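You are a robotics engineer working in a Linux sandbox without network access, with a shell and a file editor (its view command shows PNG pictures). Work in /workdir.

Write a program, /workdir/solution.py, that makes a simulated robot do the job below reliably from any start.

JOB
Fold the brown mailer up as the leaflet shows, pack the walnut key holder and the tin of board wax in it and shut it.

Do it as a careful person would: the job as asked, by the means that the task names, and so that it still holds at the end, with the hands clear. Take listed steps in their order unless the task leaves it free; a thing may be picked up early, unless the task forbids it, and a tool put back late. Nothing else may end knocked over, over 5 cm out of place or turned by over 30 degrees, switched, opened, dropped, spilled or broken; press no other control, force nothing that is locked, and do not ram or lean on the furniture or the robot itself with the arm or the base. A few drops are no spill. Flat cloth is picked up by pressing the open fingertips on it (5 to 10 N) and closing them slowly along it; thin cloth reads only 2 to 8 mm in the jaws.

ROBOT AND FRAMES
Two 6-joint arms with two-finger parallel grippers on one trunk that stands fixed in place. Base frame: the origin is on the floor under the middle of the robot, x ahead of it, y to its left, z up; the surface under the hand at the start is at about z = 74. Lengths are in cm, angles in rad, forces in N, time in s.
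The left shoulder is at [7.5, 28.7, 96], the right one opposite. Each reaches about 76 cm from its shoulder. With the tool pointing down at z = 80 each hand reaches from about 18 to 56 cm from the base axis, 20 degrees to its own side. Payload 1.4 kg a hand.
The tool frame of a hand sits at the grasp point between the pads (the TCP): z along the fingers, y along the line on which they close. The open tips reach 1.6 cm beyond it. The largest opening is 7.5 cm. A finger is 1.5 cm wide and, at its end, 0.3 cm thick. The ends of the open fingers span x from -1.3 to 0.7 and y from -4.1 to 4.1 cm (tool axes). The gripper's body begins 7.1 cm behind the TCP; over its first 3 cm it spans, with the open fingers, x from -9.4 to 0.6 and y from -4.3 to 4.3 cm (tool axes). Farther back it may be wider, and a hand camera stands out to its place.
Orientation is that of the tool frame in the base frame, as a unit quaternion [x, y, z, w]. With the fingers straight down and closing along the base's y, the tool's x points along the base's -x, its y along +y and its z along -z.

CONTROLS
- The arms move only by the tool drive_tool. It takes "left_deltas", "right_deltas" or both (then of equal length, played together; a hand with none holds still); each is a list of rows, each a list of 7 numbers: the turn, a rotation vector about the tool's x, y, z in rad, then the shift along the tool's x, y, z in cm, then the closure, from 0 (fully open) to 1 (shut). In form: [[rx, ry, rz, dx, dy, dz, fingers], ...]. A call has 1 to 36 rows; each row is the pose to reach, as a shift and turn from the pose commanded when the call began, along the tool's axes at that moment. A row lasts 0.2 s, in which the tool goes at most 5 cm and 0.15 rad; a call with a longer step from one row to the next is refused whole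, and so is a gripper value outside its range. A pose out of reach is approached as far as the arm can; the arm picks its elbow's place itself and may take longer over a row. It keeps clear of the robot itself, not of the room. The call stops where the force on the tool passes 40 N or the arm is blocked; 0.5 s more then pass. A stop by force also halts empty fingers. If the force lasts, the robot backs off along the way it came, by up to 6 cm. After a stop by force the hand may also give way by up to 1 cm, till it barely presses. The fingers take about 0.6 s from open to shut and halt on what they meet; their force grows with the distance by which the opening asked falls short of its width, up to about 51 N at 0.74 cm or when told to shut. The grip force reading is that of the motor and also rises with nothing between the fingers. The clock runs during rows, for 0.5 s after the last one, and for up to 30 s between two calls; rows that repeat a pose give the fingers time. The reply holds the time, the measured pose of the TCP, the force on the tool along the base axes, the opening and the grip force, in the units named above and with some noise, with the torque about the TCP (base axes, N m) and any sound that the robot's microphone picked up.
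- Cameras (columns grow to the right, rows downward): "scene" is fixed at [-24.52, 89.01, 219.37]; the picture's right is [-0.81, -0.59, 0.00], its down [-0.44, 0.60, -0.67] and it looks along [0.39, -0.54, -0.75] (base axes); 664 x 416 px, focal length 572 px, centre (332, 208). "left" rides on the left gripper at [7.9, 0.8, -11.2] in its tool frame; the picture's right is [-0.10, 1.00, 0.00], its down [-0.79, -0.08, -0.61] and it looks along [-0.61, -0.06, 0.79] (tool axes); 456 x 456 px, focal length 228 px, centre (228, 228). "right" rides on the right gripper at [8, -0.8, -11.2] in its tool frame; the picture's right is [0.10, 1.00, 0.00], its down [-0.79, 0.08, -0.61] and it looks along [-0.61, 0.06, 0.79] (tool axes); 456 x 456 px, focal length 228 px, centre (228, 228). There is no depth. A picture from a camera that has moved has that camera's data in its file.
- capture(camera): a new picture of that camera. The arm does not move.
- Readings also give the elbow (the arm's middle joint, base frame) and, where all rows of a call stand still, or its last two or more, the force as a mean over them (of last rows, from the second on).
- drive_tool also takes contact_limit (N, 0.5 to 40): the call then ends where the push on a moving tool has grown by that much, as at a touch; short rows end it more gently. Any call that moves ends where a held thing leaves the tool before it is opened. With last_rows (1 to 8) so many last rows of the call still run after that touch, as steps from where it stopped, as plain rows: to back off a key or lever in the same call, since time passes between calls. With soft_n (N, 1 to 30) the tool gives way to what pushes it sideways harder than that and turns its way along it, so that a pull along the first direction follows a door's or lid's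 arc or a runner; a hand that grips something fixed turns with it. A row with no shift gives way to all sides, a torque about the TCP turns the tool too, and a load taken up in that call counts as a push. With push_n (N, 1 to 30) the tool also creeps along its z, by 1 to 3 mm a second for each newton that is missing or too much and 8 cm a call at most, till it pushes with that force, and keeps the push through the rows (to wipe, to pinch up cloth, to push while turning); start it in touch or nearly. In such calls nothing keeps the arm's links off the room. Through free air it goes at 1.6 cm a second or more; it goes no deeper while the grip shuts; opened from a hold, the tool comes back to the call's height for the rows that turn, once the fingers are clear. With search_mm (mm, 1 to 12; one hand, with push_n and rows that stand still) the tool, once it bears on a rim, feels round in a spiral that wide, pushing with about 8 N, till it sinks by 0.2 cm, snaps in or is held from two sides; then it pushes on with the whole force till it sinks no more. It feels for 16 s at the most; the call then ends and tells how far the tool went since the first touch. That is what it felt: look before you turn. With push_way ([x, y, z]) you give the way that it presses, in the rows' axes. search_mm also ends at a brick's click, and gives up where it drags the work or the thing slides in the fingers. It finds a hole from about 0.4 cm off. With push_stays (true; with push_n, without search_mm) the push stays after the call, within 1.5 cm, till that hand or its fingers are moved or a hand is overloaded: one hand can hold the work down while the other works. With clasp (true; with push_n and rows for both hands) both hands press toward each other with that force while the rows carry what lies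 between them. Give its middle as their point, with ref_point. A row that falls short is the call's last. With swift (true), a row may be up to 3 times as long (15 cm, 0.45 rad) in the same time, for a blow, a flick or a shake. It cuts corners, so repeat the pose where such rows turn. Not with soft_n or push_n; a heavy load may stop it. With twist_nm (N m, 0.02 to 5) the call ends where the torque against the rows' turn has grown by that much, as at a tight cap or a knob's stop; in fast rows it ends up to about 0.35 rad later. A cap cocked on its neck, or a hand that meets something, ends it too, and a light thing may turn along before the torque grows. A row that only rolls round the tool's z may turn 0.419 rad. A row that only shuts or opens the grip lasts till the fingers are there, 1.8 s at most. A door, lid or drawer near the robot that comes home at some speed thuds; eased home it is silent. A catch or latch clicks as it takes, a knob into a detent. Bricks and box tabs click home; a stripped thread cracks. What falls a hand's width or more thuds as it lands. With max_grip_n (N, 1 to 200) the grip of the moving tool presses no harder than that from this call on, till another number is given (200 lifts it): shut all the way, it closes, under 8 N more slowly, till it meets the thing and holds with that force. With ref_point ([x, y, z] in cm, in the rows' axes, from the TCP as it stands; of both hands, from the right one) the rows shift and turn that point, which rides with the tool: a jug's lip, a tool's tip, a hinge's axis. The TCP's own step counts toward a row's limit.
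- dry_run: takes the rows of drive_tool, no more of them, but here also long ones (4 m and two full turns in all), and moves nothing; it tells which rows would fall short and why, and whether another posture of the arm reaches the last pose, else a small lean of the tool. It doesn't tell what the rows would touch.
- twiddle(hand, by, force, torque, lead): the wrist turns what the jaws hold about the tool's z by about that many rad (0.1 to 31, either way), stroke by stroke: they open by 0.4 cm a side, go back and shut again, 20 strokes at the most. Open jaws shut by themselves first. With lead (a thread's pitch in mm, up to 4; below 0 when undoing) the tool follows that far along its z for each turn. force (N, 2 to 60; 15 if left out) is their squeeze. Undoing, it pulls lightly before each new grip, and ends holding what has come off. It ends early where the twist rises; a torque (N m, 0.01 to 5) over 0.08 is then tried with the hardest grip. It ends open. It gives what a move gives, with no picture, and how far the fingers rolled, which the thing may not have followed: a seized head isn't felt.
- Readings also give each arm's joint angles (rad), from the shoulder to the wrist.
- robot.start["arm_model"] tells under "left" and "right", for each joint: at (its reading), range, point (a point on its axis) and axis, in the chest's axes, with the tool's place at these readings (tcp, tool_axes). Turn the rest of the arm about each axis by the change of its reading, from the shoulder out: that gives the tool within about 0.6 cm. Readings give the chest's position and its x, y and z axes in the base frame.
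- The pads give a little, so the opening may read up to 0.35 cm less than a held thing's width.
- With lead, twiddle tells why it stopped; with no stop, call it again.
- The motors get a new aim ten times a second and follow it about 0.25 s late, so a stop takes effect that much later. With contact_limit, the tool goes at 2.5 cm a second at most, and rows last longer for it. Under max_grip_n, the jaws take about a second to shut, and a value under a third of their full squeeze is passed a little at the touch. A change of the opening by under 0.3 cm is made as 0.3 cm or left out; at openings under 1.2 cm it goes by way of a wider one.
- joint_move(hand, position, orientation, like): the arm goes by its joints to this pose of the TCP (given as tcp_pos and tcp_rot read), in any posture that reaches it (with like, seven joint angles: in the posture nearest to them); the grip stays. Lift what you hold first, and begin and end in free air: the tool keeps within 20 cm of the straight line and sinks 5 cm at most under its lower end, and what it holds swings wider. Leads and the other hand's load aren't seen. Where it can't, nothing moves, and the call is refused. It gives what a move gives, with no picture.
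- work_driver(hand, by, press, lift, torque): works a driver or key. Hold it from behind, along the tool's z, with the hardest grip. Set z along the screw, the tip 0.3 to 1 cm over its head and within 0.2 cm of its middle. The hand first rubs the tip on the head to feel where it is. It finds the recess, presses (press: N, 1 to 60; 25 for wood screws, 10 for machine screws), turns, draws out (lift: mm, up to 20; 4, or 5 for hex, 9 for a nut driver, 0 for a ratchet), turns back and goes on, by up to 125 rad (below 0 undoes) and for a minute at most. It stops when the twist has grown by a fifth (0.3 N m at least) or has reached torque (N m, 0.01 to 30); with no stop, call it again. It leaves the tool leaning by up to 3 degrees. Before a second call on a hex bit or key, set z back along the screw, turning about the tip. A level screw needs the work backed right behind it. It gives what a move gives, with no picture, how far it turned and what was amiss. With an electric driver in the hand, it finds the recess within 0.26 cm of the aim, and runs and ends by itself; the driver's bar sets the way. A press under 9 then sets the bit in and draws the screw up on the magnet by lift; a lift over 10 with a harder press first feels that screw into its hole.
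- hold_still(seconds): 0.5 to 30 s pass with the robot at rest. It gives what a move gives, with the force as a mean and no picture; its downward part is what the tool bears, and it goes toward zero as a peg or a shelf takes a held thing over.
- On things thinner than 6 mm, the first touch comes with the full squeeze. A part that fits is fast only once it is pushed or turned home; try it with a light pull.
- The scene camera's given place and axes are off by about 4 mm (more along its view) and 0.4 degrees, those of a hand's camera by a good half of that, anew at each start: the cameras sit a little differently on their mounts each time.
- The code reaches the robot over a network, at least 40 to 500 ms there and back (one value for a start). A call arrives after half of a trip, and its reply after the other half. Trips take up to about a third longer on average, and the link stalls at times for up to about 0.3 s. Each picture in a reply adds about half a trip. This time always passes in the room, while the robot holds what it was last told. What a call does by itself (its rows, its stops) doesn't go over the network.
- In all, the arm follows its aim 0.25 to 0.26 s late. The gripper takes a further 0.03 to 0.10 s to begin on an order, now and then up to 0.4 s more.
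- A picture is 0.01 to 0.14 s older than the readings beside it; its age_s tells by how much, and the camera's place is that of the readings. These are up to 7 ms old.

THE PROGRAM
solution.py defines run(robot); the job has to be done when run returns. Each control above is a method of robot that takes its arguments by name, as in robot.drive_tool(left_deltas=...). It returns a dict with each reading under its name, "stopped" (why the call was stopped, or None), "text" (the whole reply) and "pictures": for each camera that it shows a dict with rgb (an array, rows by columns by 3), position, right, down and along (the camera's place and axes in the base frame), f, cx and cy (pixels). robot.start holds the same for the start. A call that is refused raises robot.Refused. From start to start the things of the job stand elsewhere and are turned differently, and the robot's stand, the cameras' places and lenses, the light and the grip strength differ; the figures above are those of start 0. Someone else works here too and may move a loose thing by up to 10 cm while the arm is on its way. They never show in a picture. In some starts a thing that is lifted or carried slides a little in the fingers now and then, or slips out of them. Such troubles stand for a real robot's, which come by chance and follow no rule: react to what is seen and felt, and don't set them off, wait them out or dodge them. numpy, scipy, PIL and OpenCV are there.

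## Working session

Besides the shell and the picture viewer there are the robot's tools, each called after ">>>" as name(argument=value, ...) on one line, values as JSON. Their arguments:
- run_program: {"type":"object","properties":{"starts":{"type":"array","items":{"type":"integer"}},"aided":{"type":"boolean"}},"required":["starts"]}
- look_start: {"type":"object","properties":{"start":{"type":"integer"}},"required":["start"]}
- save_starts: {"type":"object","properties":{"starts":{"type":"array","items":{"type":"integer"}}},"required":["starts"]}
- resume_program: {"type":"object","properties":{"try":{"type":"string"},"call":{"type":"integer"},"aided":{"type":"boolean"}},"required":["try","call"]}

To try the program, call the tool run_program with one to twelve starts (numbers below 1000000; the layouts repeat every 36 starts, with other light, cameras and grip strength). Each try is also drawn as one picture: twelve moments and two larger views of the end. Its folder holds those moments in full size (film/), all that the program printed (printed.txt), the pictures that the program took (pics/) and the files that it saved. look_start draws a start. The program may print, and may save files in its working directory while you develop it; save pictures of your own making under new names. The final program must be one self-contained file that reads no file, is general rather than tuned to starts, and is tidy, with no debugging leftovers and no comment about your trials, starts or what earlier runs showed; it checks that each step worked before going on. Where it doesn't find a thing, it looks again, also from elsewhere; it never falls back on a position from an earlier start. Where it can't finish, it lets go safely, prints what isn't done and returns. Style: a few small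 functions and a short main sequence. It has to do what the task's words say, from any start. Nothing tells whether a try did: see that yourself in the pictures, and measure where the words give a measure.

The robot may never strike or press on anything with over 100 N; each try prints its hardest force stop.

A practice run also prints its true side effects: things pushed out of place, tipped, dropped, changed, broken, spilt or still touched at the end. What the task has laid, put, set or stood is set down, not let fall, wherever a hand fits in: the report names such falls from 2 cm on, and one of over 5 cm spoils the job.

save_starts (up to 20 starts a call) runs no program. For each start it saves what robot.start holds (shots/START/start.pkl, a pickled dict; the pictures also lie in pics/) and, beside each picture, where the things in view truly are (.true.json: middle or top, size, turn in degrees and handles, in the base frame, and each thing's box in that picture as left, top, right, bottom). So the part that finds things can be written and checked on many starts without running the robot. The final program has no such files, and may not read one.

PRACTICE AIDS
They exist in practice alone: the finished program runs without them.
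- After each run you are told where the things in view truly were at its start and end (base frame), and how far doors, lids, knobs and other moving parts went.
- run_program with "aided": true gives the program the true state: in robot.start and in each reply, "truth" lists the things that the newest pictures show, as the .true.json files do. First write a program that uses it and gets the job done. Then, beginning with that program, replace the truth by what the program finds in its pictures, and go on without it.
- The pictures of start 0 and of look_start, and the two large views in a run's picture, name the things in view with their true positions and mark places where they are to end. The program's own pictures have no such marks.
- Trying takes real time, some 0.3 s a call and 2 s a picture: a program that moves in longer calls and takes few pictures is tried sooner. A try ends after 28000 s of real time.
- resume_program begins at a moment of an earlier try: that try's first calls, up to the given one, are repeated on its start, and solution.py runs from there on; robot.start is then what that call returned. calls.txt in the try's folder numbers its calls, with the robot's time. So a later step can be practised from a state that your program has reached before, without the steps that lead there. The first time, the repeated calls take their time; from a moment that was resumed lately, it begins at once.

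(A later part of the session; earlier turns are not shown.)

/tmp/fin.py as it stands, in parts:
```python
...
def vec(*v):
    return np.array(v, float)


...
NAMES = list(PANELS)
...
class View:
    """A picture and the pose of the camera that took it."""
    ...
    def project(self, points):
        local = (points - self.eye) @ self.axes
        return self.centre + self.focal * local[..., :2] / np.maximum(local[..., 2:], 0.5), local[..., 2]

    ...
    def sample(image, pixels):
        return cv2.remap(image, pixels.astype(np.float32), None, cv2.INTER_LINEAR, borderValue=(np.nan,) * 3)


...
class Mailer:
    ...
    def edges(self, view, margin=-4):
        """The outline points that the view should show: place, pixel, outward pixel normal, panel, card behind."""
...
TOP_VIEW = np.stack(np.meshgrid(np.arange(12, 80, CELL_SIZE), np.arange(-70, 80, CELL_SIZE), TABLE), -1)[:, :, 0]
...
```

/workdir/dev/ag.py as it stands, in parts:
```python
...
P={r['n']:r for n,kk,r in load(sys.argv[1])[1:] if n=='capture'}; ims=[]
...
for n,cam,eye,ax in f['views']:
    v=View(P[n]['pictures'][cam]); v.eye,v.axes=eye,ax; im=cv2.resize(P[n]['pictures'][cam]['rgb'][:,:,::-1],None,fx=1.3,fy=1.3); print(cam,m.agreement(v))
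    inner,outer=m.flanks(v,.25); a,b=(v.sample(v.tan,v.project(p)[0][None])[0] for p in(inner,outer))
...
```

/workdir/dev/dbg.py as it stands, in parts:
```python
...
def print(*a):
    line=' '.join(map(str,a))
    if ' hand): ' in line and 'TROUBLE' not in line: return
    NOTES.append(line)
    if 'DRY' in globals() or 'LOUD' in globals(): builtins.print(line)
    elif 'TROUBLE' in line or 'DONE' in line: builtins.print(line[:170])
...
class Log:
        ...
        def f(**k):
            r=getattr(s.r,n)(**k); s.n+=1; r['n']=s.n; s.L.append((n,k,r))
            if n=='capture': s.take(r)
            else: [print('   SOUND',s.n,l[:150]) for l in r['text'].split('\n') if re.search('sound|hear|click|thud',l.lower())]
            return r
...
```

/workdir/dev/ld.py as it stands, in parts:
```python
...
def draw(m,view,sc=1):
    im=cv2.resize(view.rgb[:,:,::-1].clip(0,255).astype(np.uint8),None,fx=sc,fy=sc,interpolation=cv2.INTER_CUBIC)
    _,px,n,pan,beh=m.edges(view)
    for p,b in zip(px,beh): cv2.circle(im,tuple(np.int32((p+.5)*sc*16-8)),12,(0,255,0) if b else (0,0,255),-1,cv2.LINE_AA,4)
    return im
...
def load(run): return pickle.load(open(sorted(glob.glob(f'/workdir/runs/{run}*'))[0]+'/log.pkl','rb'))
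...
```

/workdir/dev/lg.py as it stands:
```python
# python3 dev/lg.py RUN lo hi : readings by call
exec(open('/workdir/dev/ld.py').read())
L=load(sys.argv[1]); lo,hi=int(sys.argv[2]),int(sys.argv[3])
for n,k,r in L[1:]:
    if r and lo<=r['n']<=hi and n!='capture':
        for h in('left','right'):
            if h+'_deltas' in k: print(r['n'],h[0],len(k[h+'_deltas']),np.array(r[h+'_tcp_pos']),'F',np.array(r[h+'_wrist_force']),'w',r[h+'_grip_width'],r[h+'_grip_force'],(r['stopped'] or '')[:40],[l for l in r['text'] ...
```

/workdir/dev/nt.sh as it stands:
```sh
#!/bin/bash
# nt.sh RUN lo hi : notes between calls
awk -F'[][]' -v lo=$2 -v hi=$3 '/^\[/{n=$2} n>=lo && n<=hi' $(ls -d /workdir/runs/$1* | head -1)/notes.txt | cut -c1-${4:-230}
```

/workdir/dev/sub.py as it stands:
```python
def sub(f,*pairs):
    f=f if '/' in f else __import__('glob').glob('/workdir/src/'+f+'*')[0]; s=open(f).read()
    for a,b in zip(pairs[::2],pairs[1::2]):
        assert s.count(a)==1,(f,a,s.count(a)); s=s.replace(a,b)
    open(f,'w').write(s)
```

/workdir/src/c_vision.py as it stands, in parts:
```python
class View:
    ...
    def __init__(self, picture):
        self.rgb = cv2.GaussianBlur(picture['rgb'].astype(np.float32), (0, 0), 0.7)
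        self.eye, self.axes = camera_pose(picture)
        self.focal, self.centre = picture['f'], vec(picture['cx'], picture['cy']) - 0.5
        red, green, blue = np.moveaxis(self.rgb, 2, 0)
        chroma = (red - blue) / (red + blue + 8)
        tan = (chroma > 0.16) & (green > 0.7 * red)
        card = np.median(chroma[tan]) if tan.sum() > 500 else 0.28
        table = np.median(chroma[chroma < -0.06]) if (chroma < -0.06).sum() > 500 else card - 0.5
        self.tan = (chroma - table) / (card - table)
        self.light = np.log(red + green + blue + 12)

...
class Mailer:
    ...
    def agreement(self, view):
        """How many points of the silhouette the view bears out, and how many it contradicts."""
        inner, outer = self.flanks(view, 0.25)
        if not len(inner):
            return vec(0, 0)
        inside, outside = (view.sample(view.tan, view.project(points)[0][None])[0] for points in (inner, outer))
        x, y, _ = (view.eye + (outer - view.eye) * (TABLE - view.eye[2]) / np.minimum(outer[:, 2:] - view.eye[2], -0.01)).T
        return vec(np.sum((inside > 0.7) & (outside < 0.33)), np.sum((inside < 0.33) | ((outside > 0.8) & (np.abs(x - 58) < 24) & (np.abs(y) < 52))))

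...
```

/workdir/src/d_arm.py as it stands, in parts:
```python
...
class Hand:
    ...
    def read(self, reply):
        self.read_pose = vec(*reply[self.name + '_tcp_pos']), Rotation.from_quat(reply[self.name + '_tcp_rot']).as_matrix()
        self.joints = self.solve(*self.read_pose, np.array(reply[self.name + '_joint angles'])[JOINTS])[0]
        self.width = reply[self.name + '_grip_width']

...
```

View /workdir/view/a.png

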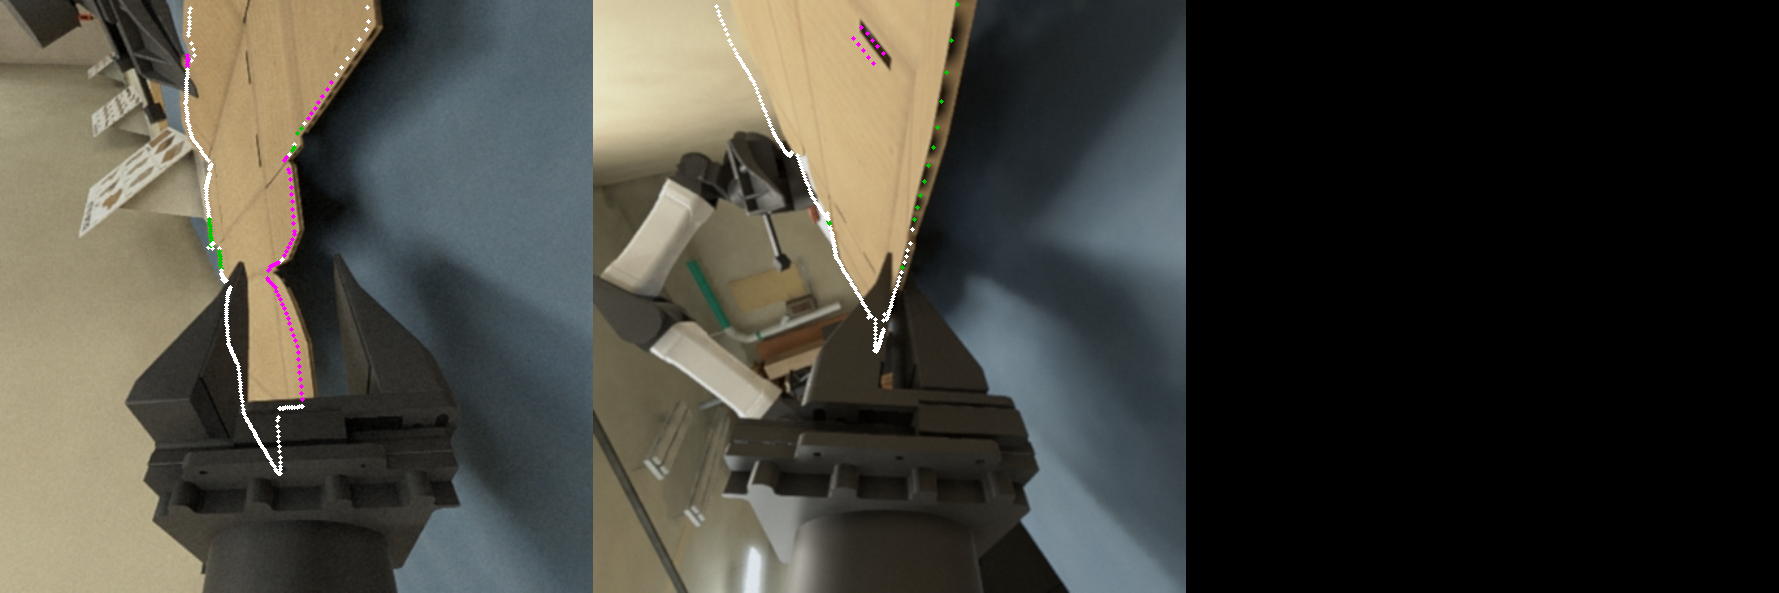

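```bash
cd /workdir && cat > /tmp/e.py <<'E'
exec(open('dev/sub.py').read())
sub('c_', """        inside, outside = (view.sample(view.tan, view.project(points)[0][None])[0] for points in (inner, outer))
        x, y, _ =""", """        inside, outside, lit, beside = (view.sample(image, view.project(points)[0][None])[0] for image in (view.tan, view.light) for points in (inner, outer))
        x, y, _ =""",
"""        return vec(np.sum((inside > 0.7) & (outside < 0.33)), np.sum((inside < 0.33) | ((outside > 0.8) & (np.abs(x - 58) < 24) & (np.abs(y) < 52))))""",
"""        more_card = (outside > 0.8) & (beside > lit - 0.8) & (np.abs(x - 58) < 24) & (np.abs(y) < 52)  # not its own shadow, nor the room
        return vec(np.sum((inside > 0.7) & (outside < 0.33)), np.sum((inside < 0.33) | more_card))""")
E
python3 /tmp/e.py; python3 dev/ag.py 108_start7 126; cat dev/bench.py | cut -c1-250
```

```text
1 [42.58  9.8  78.42] -48.43504638474319 front=31 back=1 Rbe=2 Ro=2 Rw=2 Lfe=2
left [25. 65.]
right [14. 10.]
# re-run logged looks through the present src: bench.py RUN... [v]
exec(open('/workdir/dev/ld.py').read()); from multiprocessing import Pool
FAST=ALL=0
for a in sys.argv[1:]:
    if '=' in a: exec(a)
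class NoPic(Exception): pass
class Fake:
    def __init__(s,P,n): s.P,s.n,s.fresh=P,n,{}
    def capture(s,camera):
        if s.P.get(s.n+1,(0,))[0]!=camera: raise NoPic
        s.n+=1; r=s.P[s.n][1]; s.fresh.update({t['name']:t for t in r.get('truth',[])}); return r
def one(i):
    n,d,a,k,f1,f2=LK[i]; r=Fake(P,n); c=revive(d,r); res=''; t=time.process_time()
    try: (PREP(c,a,k,f1) if 'PREP' in globals() else _look(c,*a,**k))
    except NoPic: res='scene?'
    except Stuck as e: res=str(e)[-12:]
    F=r.fresh; E={short(N):(c.mailer[N],F[tname(N)]['now']) for N in NAMES[1:] if tname(N) in F and N[0] not in('top','inner')}; T=F.get('brown mailer')
    return n,f1+'<'+f2,res,c.verdict.astype(int),E,(c.mailer.place-T['centre'] if T else np.zeros(3)),(wrapped(c.mailer.yaw-T['yaw']) if T else 0),time.process_time()-t
for run_ in [a for a in sys.argv[1:] if a[0].isdigit()]:
    D=sorted(glob.glob(f'/workdir/runs/{run_}*'))[0]; LK=pickle.load(open(D+'/looks.pkl','rb')); P={r['n']:(k['camera'],r) for n,k,r in load(run_)[1:] if n=='capture'}
    with Pool(2) as p: R=p.map(one,range(len(LK)))
    e=np.array([abs(x-y) for r in R for x,y in r[4].values()]); dp=np.array([r[5] for r in R]); dp-=np.median(dp,0)
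    print(D[-11:],len(R),'looks; angle err mean %.1f, >6: %d, >12: %d of %d; place rms %.2f max %.2f; yaw rms %.1f; share %.2f; odd %d; cpu %.1f'%(e.mean(),(e>6).sum(),(e>12).sum(),len(e),np.sqrt((dp**2).sum(1).mean()),np.abs(dp).max(),np.sqrt(np.mea
    if 'v' in sys.argv:
        for r,q in zip(R,dp):
            bad=' '.join(f'{k}={x:.0f}/{y:.0f}' for k,(x,y) in r[4].items() if abs(x-y)>6)
            if bad or r[2] or np.abs(q).max()>.5 or abs(r[6])>2.5: print('  ',r[0],r[1],r[2],r[3],bad,q.round(1) if np.abs(q).max()>.5 else '',round(r[6]) if abs(r[6])>2.5 else '')Traceback (most recent call last):
  File "/tmp/e.py", line 2, in <module>
    sub('c_', """        inside, outside = (view.sample(view.tan, view.project(points)[0][None])[0] for points in (inner, outer))
    ~~~^^^^^^^^^^^^^^^^^^^^^^^^^^^^^^^^^^^^^^^^^^^^^^^^^^^^^^^^^^^^^^^^^^^^^^^^^^^^^^^^^^^^^^^^^^^^^^^^^^^^^^^^^^^^^^^^^^^^^^^^^^
            x, y, _ =""", """        inside, outside, lit, beside = (view.sample(image, view.project(points)[0][None])[0] for image in (view.tan, view.light) for points in (inner, outer))
            ^^^^^^^^^^^^^^^^^^^^^^^^^^^^^^^^^^^^^^^^^^^^^^^^^^^^^^^^^^^^^^^^^^^^^^^^^^^^^^^^^^^^^^^^^^^^^^^^^^^^^^^^^^^^^^^^^^^^^^^^^^^^^^^^^^^^^^^^^^^^^^^^^^^^^^^^^^^^^^^^^^^^^^^^^^^^^^^
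    ...<2 lines>...
    """        more_card = (outside > 0.8) & (beside > lit - 0.8) & (np.abs(x - 58) < 24) & (np.abs(y) < 52)  # not its own shadow, nor the room
    ^^^^^^^^^^^^^^^^^^^^^^^^^^^^^^^^^^^^^^^^^^^^^^^^^^^^^^^^^^^^^^^^^^^^^^^^^^^^^^^^^^^^^^^^^^^^^^^^^^^^^^^^^^^^^^^^^^^^^^^^^^^^^^^^^^^^^^^^^^^^
            return vec(np.sum((inside > 0.7) & (outside < 0.33)), np.sum((inside < 0.33) | more_card))""")
            ^^^^^^^^^^^^^^^^^^^^^^^^^^^^^^^^^^^^^^^^^^^^^^^^^^^^^^^^^^^^^^^^^^^^^^^^^^^^^^^^^^^^^^^^^^^^^^
  File "<string>", line 4, in sub
AssertionError: ('/workdir/src/c_wares.py', '        inside, outside = (view.sample(view.tan, view.project(points)[0][None])[0] for points in (inner, outer))\n        x, y, _ =', 0)
```

```bash
cd /workdir && cat > dev/low.py <<'E'
# low.py RUN... : looks with a low agreement, re-run through the present src
import sys; runs=[a for a in sys.argv[1:]]; sys.argv=sys.argv[:1]; exec(open('/workdir/dev/bench.py').read())
for run_ in runs:
    D=sorted(glob.glob(f'/workdir/runs/{run_}*'))[0]; LK=pickle.load(open(D+'/looks.pkl','rb')); P={r['n']:(k['camera'],r) for n,k,r in load(run_)[1:] if n=='capture'}
    with Pool(2) as p: R=p.map(one,range(len(LK)))
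    sh=lambda r:r[3][0]/(r[3].sum()+8); bad=lambda r:max([abs(x-y) for x,y in r[4].values()]+[0])
    print(D[-11:],len(R),'mean %.3f'%np.mean([sh(r) for r in R]),'low:',' '.join(f'{r[0]}:{r[1][:22]}:{sh(r):.2f}{"!"*int(bad(r)>15)}{r[2][-3:]}' for r in R if sh(r)<.62 or r[2] and r[2]!='scene?'),'| wrong:',' '.join(f'{r[0]}:{r[1][:9]}:{max(r[4],key=lambda k:abs(r[4][k][0]-r[4][k][1]))}{bad(r):.0f}' for r in R if bad(r)>18))
E
time python3 dev/low.py 108_start7 108_start0 108_start3 2>&1 | cut -c1-900; sed -i "s/sub('c_'/sub('c_v'/" /tmp/e.py; python3 /tmp/e.py;  python3 dev/low.py 108_start7 108_start0 108_start3 2>&1 | cut -c1-900
```

```text
/108_start7 53 mean 0.840 low: 93:shut<scoop_front:0.61 124:fork<take_back_ear:0.17 be 148:shut<scoop_front:0.50 179:fork<take_back_ear:0.45 be 197:take_back_ear<fold_bac:0.54! 201:fork<take_back_ear:0.22 be 231:shut<scoop_front:0.50 262:fork<take_back_ear:0.40 be | wrong: 
/108_start0 107 mean 0.908 low:  | wrong: 123:crease_ba:Rbe26 141:push_over:Lfe21
/108_start3 98 mean 0.863 low: 416:shut<take:0.93ved 421:withdraw<attempt:0.96ved | wrong: 217:push_over:Rbe32
/108_start7 53 mean 0.853 low: 124:fork<take_back_ear:0.19 148:shut<scoop_front:0.52! 197:take_back_ear<fold_bac:0.57! 201:fork<take_back_ear:0.26 be 231:shut<scoop_front:0.51 262:fork<take_back_ear:0.53 | wrong: 
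/108_start0 107 mean 0.913 low:  | wrong: 123:crease_ba:Rbe26 141:push_over:Lfe21
/108_start3 98 mean 0.866 low: 416:shut<take:0.93ved 421:withdraw<attempt:0.96ved | wrong: 217:push_over:Rbe32
real	3m37.601s
user	6m51.221s
sys	0m2.051s
```

```bash
cd /workdir && cat > /tmp/t2.py <<'E'
import sys; sys.argv=['x','108_start7','126']; exec(open('/workdir/dev/ag.py').read())
n,cam,eye,ax=f['views'][0]; v=View(P[n]['pictures'][cam]); v.eye,v.axes=eye,ax
pts,px,nr,pan,beh=m.edges(v)
for i in np.flatnonzero((px[:,0]>215)&(px[:,1]>100)&(px[:,1]<300))[::14]:
    s=px[i]+np.arange(-4,17,2)[:,None]*nr[i]; print(px[i].round(),NAMES[pan[i]],'\n  tan',v.sample(v.tan,s[None])[0].round(1),'\n  lit',np.exp(v.sample(v.light,s[None])[0]).round())
print(v.rgb[300,330],v.rgb[150,400],v.rgb[120,250])
im=cv2.resize(draw(m,v,4)[300:1300,600:1300],None,fx=.7,fy=.7); cv2.imwrite('/workdir/view/a.png',im)
E
python3 /tmp/t2.py
```

```text
1 [42.58  9.8  78.42] -48.43504638474319 front=31 back=1 Rbe=2 Ro=2 Rw=2 Lfe=2
left [25. 35.]
right [14.  5.]
[215. 132.] ('back ear', -1) 
  tan [1. 1. 1. 1. 1. 1. 1. 1. 1. 1. 1.] 
  lit [456. 465. 421. 410. 462. 455. 454. 453. 449. 456. 458.]
[228. 186.] ('back ear', -1) 
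  tan [1.  1.  1.2 1.1 0.9 0.5 0.4 0.2 0.1 0.1 0.2] 
  lit [461. 412. 223. 157.  61.  61.  54.  55.  63.  67.  67.]
[221. 126.] ('outer', -1) 
  tan [1.  1.  0.9 0.9 1.1 1.1 1.  1.4 1.2 0.7 0.5] 
  lit [460. 400. 426. 409. 280. 234. 216.  69.  34.  32.  34.]
[227. 253.] ('wing', -1) 
  tan [1.  1.  1.  1.  1.  1.3 1.1 0.7 0.4 0.3 0.3] 
  lit [468. 467. 472. 471. 399. 197. 132.  80.  87.  90.  97.]
[45.7  44.46 38.64] [ 91.98 106.68 115.88] [22.54 25.04 26.92]
```

View /workdir/view/a.png

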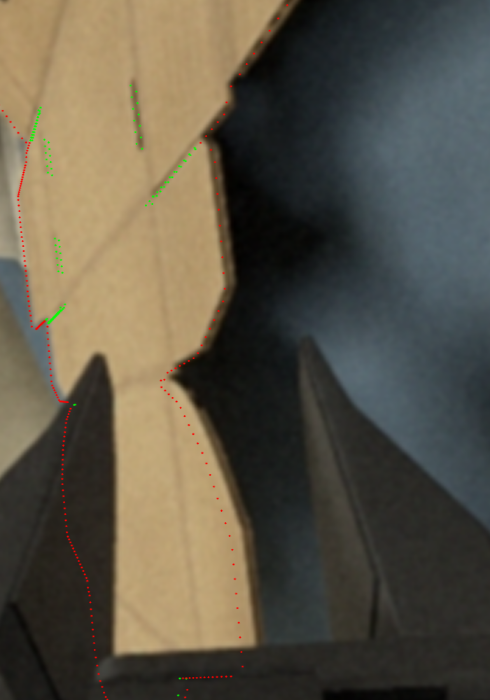

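```bash
cd /workdir && for k in 0 1 2; do python3 dev/ag.py 108_start7 127 $k | tr '\n' ' '; echo; done; python3 dev/ag.py 108_start7 127 0 >/dev/null; python3 - <<'E'
import cv2
im=cv2.imread('/workdir/view/a.png'); cv2.imwrite('/workdir/view/a.png',cv2.resize(im[150:350,1186+220:1186+420],None,fx=3,fy=3))
E
```

```text
3 [42.44  9.33 78.13] -48.23511743367818 front=33 Rbe=2 Ro=1 Rw=2 Lfe=2 Lo=-2 left [84.  2.] right [12. 10.] scene [ 0. 48.] 
3 [39.72 11.63 78.37] -51.98395262653394 front=32 back=2 Rbe=2 Ro=2 Rw=2 Lfe=2 left [50. 70.] right [ 4. 22.] scene [  0. 148.] 
3 [40.37 11.38 78.21] -50.61155520859468 front=31 lid=-1 Rbe=2 Ro=2 Rw=2 Lfe=2 Li=1 left [49. 66.] right [ 4. 20.] scene [  0. 135.] 
```

View /workdir/view/a.png

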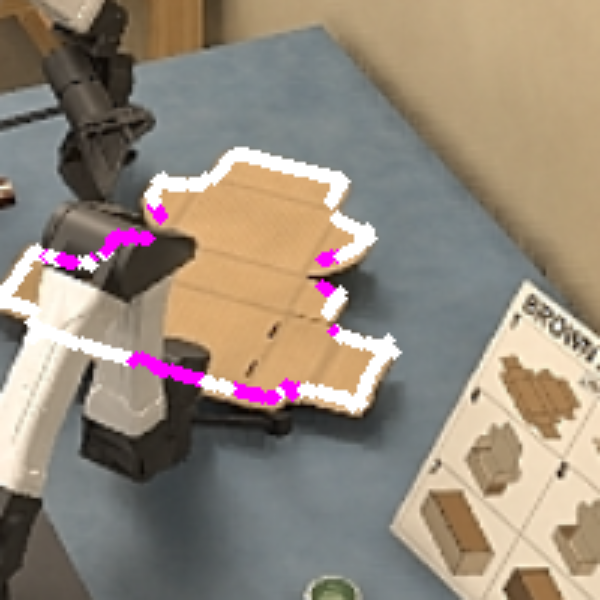

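```bash
cd /workdir && cat > /tmp/t2.py <<'E'
import sys; sys.argv=['x','108_start7','127','0']; exec(open('/workdir/dev/ag.py').read())
n,cam,eye,ax=f['views'][2]; v=View(P[n]['pictures'][cam]); v.eye,v.axes=eye,ax
pts,px,nr,pan,beh=m.edges(v)
for i in np.flatnonzero(~beh)[::60]:
    s=px[i]+np.arange(-4,7,1)[:,None]*nr[i]; print(px[i].round(),NAMES[pan[i]],'tan',v.sample(v.tan,s[None])[0].round(1))
import pickle,glob
for r in sorted(glob.glob('/workdir/shots/*/start.pkl'))[:36:1]:
    out=[]
    for cam,p in pickle.load(open(r,'rb'))['pictures'].items():
        rgb=cv2.GaussianBlur(p['rgb'].astype(np.float32),(0,0),.7); R,G,B=np.moveaxis(rgb,2,0); ch=(R-B)/(R+B+8); t=(ch>.16)&(G>.7*R)
        if cam=='scene':
            w=View(p); tb=w.sample(ch,w.project(TOP_VIEW[150:600,80:250])[0]); out.append(f'{np.median(ch[t]):.2f} {(ch<-.06).sum()} {np.median(ch[ch<-.06]):.2f} | {np.nanpercentile(tb,[15,90]).round(2)}')
    print(r.split('/')[3],*out,end=';  ')
R,G,B=np.moveaxis(v.rgb,2,0); ch=(R-B)/(R+B+8); t=(ch>.16)&(G>.7*R); print('\nthis',np.median(ch[t]),(ch<-.06).sum(),np.median(ch[ch<-.06]))
E
python3 /tmp/t2.py 2>&1 | grep -v Warn | cut -c1-2500
```

```text
  return _methods._mean(a, axis=axis, dtype=dtype,
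  ret = ret.dtype.type(ret / rcount)
3 [42.44  9.33 78.13] -48.23511743367818 front=33 Rbe=2 Ro=1 Rw=2 Lfe=2 Lo=-2
left [84.  2.]
right [12. 10.]
scene [ 0. 48.]
[311. 211.] front tan [0.8 0.8 0.8 0.8 0.8 0.8 0.8 0.8 0.8 0.8 0.8]
[363. 162.] tuck tan [1.2 1.1 1.  0.8 0.6 0.5 0.5 0.5 0.5 0.5 0.5]
[344. 220.] ('front ear', 1) tan [1.2 1.2 1.2 1.1 1.1 1.  0.9 0.8 0.8 0.8 0.7]
[366. 220.] ('inner', 1) tan [1.2 1.2 1.2 1.1 1.1 1.  0.7 0.6 0.6 0.6 0.6]
[369. 176.] ('wing', 1) tan [0.9 0.9 0.9 0.8 0.7 0.6 0.5 0.5 0.5 0.5 0.5]
[281. 197.] ('inner', -1) tan [0.8 0.8 0.8 0.8 0.7 0.7 0.7 0.7 0.7 0.7 0.7]
[311. 170.] ('wing', -1) tan [1.2 1.2 1.2 1.2 1.1 1.1 1.2 1.1 0.9 0.8 0.8]
0 0.23 55372 -0.15 | [-0.16  0.22];  1 0.17 44260 -0.07 | [-0.07  0.28];  10 0.25 63470 -0.14 | [-0.14  0.25];  11 0.17 70742 -0.08 | [-0.08  0.29];  12 0.26 64267 -0.10 | [-0.1   0.27];  13 0.26 66064 -0.10 | [-0.11  0.26];  14 0.24 26045 -0.12 | [-0.12  0.26];  15 0.26 59127 -0.12 | [-0.12  0.26];  16 0.25 83714 -0.10 | [-0.1   0.26];  17 0.25 49829 -0.11 | [-0.11  0.26];  18 0.24 73310 -0.13 | [-0.13  0.24];  19 0.20 95143 -0.17 | [-0.17  0.2 ];  2 0.19 73351 -0.07 | [-0.07  0.28];  20 0.18 58805 -0.09 | [-0.09  0.27];  21 0.24 73779 -0.14 | [-0.14  0.24];  22 0.22 59213 -0.13 | [-0.13  0.23];  23 0.18 51528 -0.08 | [-0.09  0.29];  24 0.24 44583 -0.12 | [-0.13  0.24];  25 0.22 0 nan | [-0.04  0.34];  26 0.18 45508 -0.07 | [-0.08  0.28];  27 0.25 65183 -0.11 | [-0.12  0.26];  28 0.24 51202 -0.12 | [-0.12  0.24];  29 0.19 52813 -0.08 | [-0.08  0.3 ];  3 0.18 39077 -0.10 | [-0.1   0.27];  30 0.20 37606 -0.10 | [-0.11  0.26];  31 0.19 59566 -0.07 | [-0.07  0.3 ];  32 0.23 54091 -0.09 | [-0.09  0.27];  33 0.23 22887 -0.13 | [-0.14  0.23];  34 0.25 54887 -0.11 | [-0.11  0.25];  35 0.23 62604 -0.13 | [-0.14  0.23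];  4 0.24 92898 -0.13 | [-0.13  0.24];  5 0.18 54596 -0.08 | [-0.09  0.28];  6 0.23 108875 -0.14 | [-0.14  0.23];  7 0.19 134 -0.06 | [-0.03  0.31];  8 0.24 73386 -0.13 | [-0.13  0.25];  9 0.19 45540 -0.10 | [-0.1   0.27];  
this 0.1915569 81 -0.06205403
```

```bash
cd /workdir && cat > /tmp/e.py <<'E'
exec(open('dev/sub.py').read())
sub('c_v', """        table = np.median(chroma[chroma < -0.06]) if (chroma < -0.06).sum() > 500 else card - 0.5
""", """        blue = chroma < np.clip(np.percentile(chroma, 1) + 0.04, -0.06, 0.03)
        table = np.median(chroma[blue]) if blue.sum() > 500 else card - 0.4
""")
E
python3 /tmp/e.py; python3 dev/low.py 108_start7 2>&1 | cut -c1-600; dev/nt.sh 108_start2 236 256 190;  echo; dev/nt.sh 108_start4 256 370 190; echo; dev/nt.sh 108_start0 245 290 190; python3 dev/lg.py 108_start4 260 277 | cut -c1-100;  python3 dev/lg.py 108_start0 249 258 | cut -c1-100
```

```text
/108_start7 53 mean 0.905 low:  | wrong: 
[239] stood: [40.5  7.1  0.2] -82 t0 true [40.2  6.9  0.3] -81 t1 q[333 105] back=80/80 Rbe=88/98 Lo=76/76 | tip [-13.    2.    5.8] F [ 2.  0. -1.] w 7.28
   SOUND 244 heard: click, click
[247] squeezed: [40.1  6.5  0.2] -81 t1 true [40.1  6.7  0.2] -80 t0 q[110  14] Lt=90/82 Li=90/97 | tip [-9.6 -0.3  9.4] F [-1. -2.  3.] w 3.95
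[249] TROUBLE left hand out of reach, approached as far as the arm can: row 12 (row 12: the arm would meet the robot's body; short by 1.0 cm and 0.035 rad) ['fold_side:1374', 'seat_side:1336
[256] == fold_side_l: [39.8  6.2  0.1] -80 t1 true [40.1  6.7  0.1] -80 t0 q[359  28] Rbe=88/85

[256] tilted: [41.6  8.3  1.8] -90 t10 true [42.1  8.5  1.7] -90 t9 q[142  11] Rfe=83/83 Lfe=78/82
[260] raised: [41.6  8.5  0.3] -91 t1 true [42.1  8.7  0.3] -90 t1 q[99  7] Rfe=83/83 Lfe=78/82 Lo=17/16 | tip [-20.3  -1.2   3.7] F [ 1. -0. -0.] w 0.0
[265] stood: [40.4  7.3  0.4] -82 t1 true [40.7  7.5  0.3] -81 t1 q[374   8] back=80/80 Rfe=83/83 Rbe=90/97 Lfe=77/88 Lo=79/78 | tip [-13.1   2.2   5.3] F [ 3.  1. -1.] w 7.27
   SOUND 271 heard: click, click
[274] squeezed: [40.2  6.9  0.3] -81 t0 true [40.6  7.   0.2] -81 t1 q[120   2] Rfe=83/83 Lt=90/82 Li=90/97 | tip [-9.7 -0.8  8.9] F [ 0.  0. -1.] w 3.99
[276] TROUBLE left hand out of reach, approached as far as the arm can: row 15 (row 15: the arm would meet the robot's body; short by 0.4 cm and 0.017 rad) ['fold_side:1374', 'seat_side:1336
[284] == fold_side_l: [40.3  6.9  0.1] -82 t0 true [40.7  7.   0.1] -81 t0 q[397  15] Rfe=83/83
[299] tilted: [41.5  8.5  1.8] -91 t10 true [41.8  8.7  1.8] -90 t10 q[132   6] Rfe=83/83
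[303] raised: [41.6  8.2  0.3] -90 t1 true [41.8  8.5  0.5] -90 t2 q[85 23] Rfe=83/83 | tip [20.3 -1.   3.3] F [-1. -0. -1.] w 0.0
[306] stood: [41.6  8.3  0.3] -90 t1 true [41.9  8.5  0.4] -90 t1 q[116  22] Ro=84/85 | tip [12.3 -1.1  5.1] F [-2.  1. -0.] w 7.27
[317] squeezed: [42.1  9.2  0. ] -88 t1 true [42.3  9.5  0.2] -88 t0 q[280  52] Rfe=83/90 Rt=90/71 Ri=89/104 | tip [ 9.2 -1.7  9.6] F [ 1. -2.  3.] w 4.05
[326] TROUBLE the tabs do not click home ['fold_side:1374', 'seat_side:1341']
[332] == fold_side_r: [42.1  9.6  0.2] -88 t0 true [42.5  9.7  0.1] -88 t0 q[378  54] Rfe=83/86 Ro=48/51 Rt=104/52 Ri=83/62
[347] stood: [41.5  8.1  0.2] -90 t0 true [41.9  8.4  0.2] -89 t0 q[148  23] Ro=84/74 Ri=53/62 | tip [ 9.  -1.   6.3] F [-2.  1. -1.] w 7.49
   SOUND 352 heard: click, click
[355] squeezed: [41.7  8.4  0.2] -89 t0 true [42.   8.6  0.1] -89 t0 q[144  10] Rt=90/83 Ri=90/97 | tip [ 9.6 -1.3  9.1] F [ 1. -3.  4.] w 3.96
[364] == fold_side_r: [41.6  8.7  0.1] -89 t0 true [42.1  8.7  0.1] -88 t0 q[408  12] 
   seen key holder [34.8 48.1] 180 [([34.8, 48.4, 74.9], 1.0)]

[248] stood: [39.9  6.8  0.5] -81 t1 true [40.2  6.2  0.3] -81 t1 q[230  29] back=80/81 Rfe=81/83 Rbe=89/98 Lbe=73/86 Lo=79/76 | tip [-13.2   2.5   5.3] F [ 3.  1. -0.] w 7.26
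[259] squeezed: [39.9  6.3  0.4] -80 t1 true [40.3  5.4  0.1] -80 t0 q[292  44] Rfe=81/83 Lfe=82/84 Lbe=73/86 Lo=54/50 Lt=90/56 Li=90/55 | tip [-9.  -0.8  9.2] F [-2. -5.  5.] w 3.94
[259] TROUBLE the side wall has sprung back ['fold_side:1369', 'squeeze_side:1328']
[265] == fold_side_l: [40.2  6.2  0.1] -79 t1 true [40.6  5.6  0.1] -79 t0 q[428  12] back=81/88 Rfe=81/83 Lfe=82/84 Lbe=73/79 Lo=49/49
261 r 6 [44.62 -0.7  78.83] F [-2.5 -0.2  5.7] w 0.21 55.2  []
262 l 21 [40.23 22.05 80.4 ] F [ 2.2  1.5 -2. ] w 7.27 0.1  []
266 r 5 [44.15 -1.38 78.44] F [1.  2.3 6.7] w 0.21 54.7  []
267 l 35 [37.46 15.39 77.48] F [-2.   1.3  3.6] w 3.38 3.0  []
268 l 15 [37.89 14.84 77.61] F [ 2.2 -1.3 -0.2] w 3.12 0.4 stopped in row 3 (left hand): the held t 
269 l 13 [40.31 16.54 78.4 ] F [ 3.  -4.1 -1.1] w 0.87 55.6  []
269 r 13 [44.09 -1.63 78.39] F [-1.  -0.1  7.8] w 0.21 55.4  []
270 l 4 [40.32 16.58 78.4 ] F [ 3.  -3.9 -1.4] w 0.95 7.1  []
271 l 6 [39.93 16.54 76.85] F [-0.8 -2.  13.3] w 1.0 4.6  ['heard: click, click']
272 l 13 [37.01 16.25 84.56] F [ 0.7  0.6 -2. ] w 3.99 0.0  []
275 l 14 [37.51 16.11 82.83] F [ 0.3 -1.2  1.7] w 0.0 0.0  []
276 l 18 [36.42 16.11 80.29] F [-0.4 -1.4 23.5] w 0.0 0.0  []
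277 r 4 [44.12 -1.48 78.52] F [0.3 0.8 0. ] w 0.21 54.7  []
249 r 5 [44.23 -3.26 78.03] F [1.3 2.7 4.4] w 0.22 51.1  []
250 l 35 [36.75 13.52 78.22] F [-1.4 -0.1  3. ] w 3.49 0.3  []
251 l 15 [39.18 14.27 78.94] F [ 1.  -0.7  0.1] w 1.5 51.4  []
252 l 4 [39.18 14.29 78.94] F [ 1.4 -2.2 -1.1] w 1.54 6.8  []
253 l 6 [39.03 14.16 77.57] F [ 0.2 -0.5 10. ] w 1.76 4.2  []
254 l 6 [38.6  14.17 77.14] F [-2.  -0.1 24.5] w 1.76 3.6  []
255 l 6 [38.55 14.14 77.1 ] F [-1.7 -0.3 22.8] w 1.76 3.7  []
256 l 15 [36.25 13.65 85.54] F [ 0.5  0.1 -1.7] w 3.94 0.1  []
```

```bash
cd /workdir && ls && wc -l src/*.py && cat fin.sh mk.sh
```

```text
__pycache__
dev
exp
fin.sh
mk.sh
pics
runs
shots
solution.py
src
src_bak_064
start0
view
   57 src/a_base.py
   94 src/b_model.py
  206 src/c_vision.py
   59 src/c_wares.py
  194 src/d_arm.py
  214 src/e_cell.py
  171 src/f_moves.py
  381 src/g_fold.py
  118 src/h_pack.py
  138 src/i_lid.py
  102 src/j_job.py
   12 src/z_run.py
 1746 total
#!/bin/bash
# the clean build
cd /workdir; cat src/[a-z]_*.py | grep -v '^ *cell\.\(note\|see\|told\)(' | sed 's/ = self.verdict = / = /' > ${1:-solution.py}; python3 -m py_compile ${1:-solution.py}
#!/bin/bash
cd /workdir; cat src/[a-y]_*.py dev/dbg.py "$@" > solution.py; python3 -m py_compile solution.py
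```

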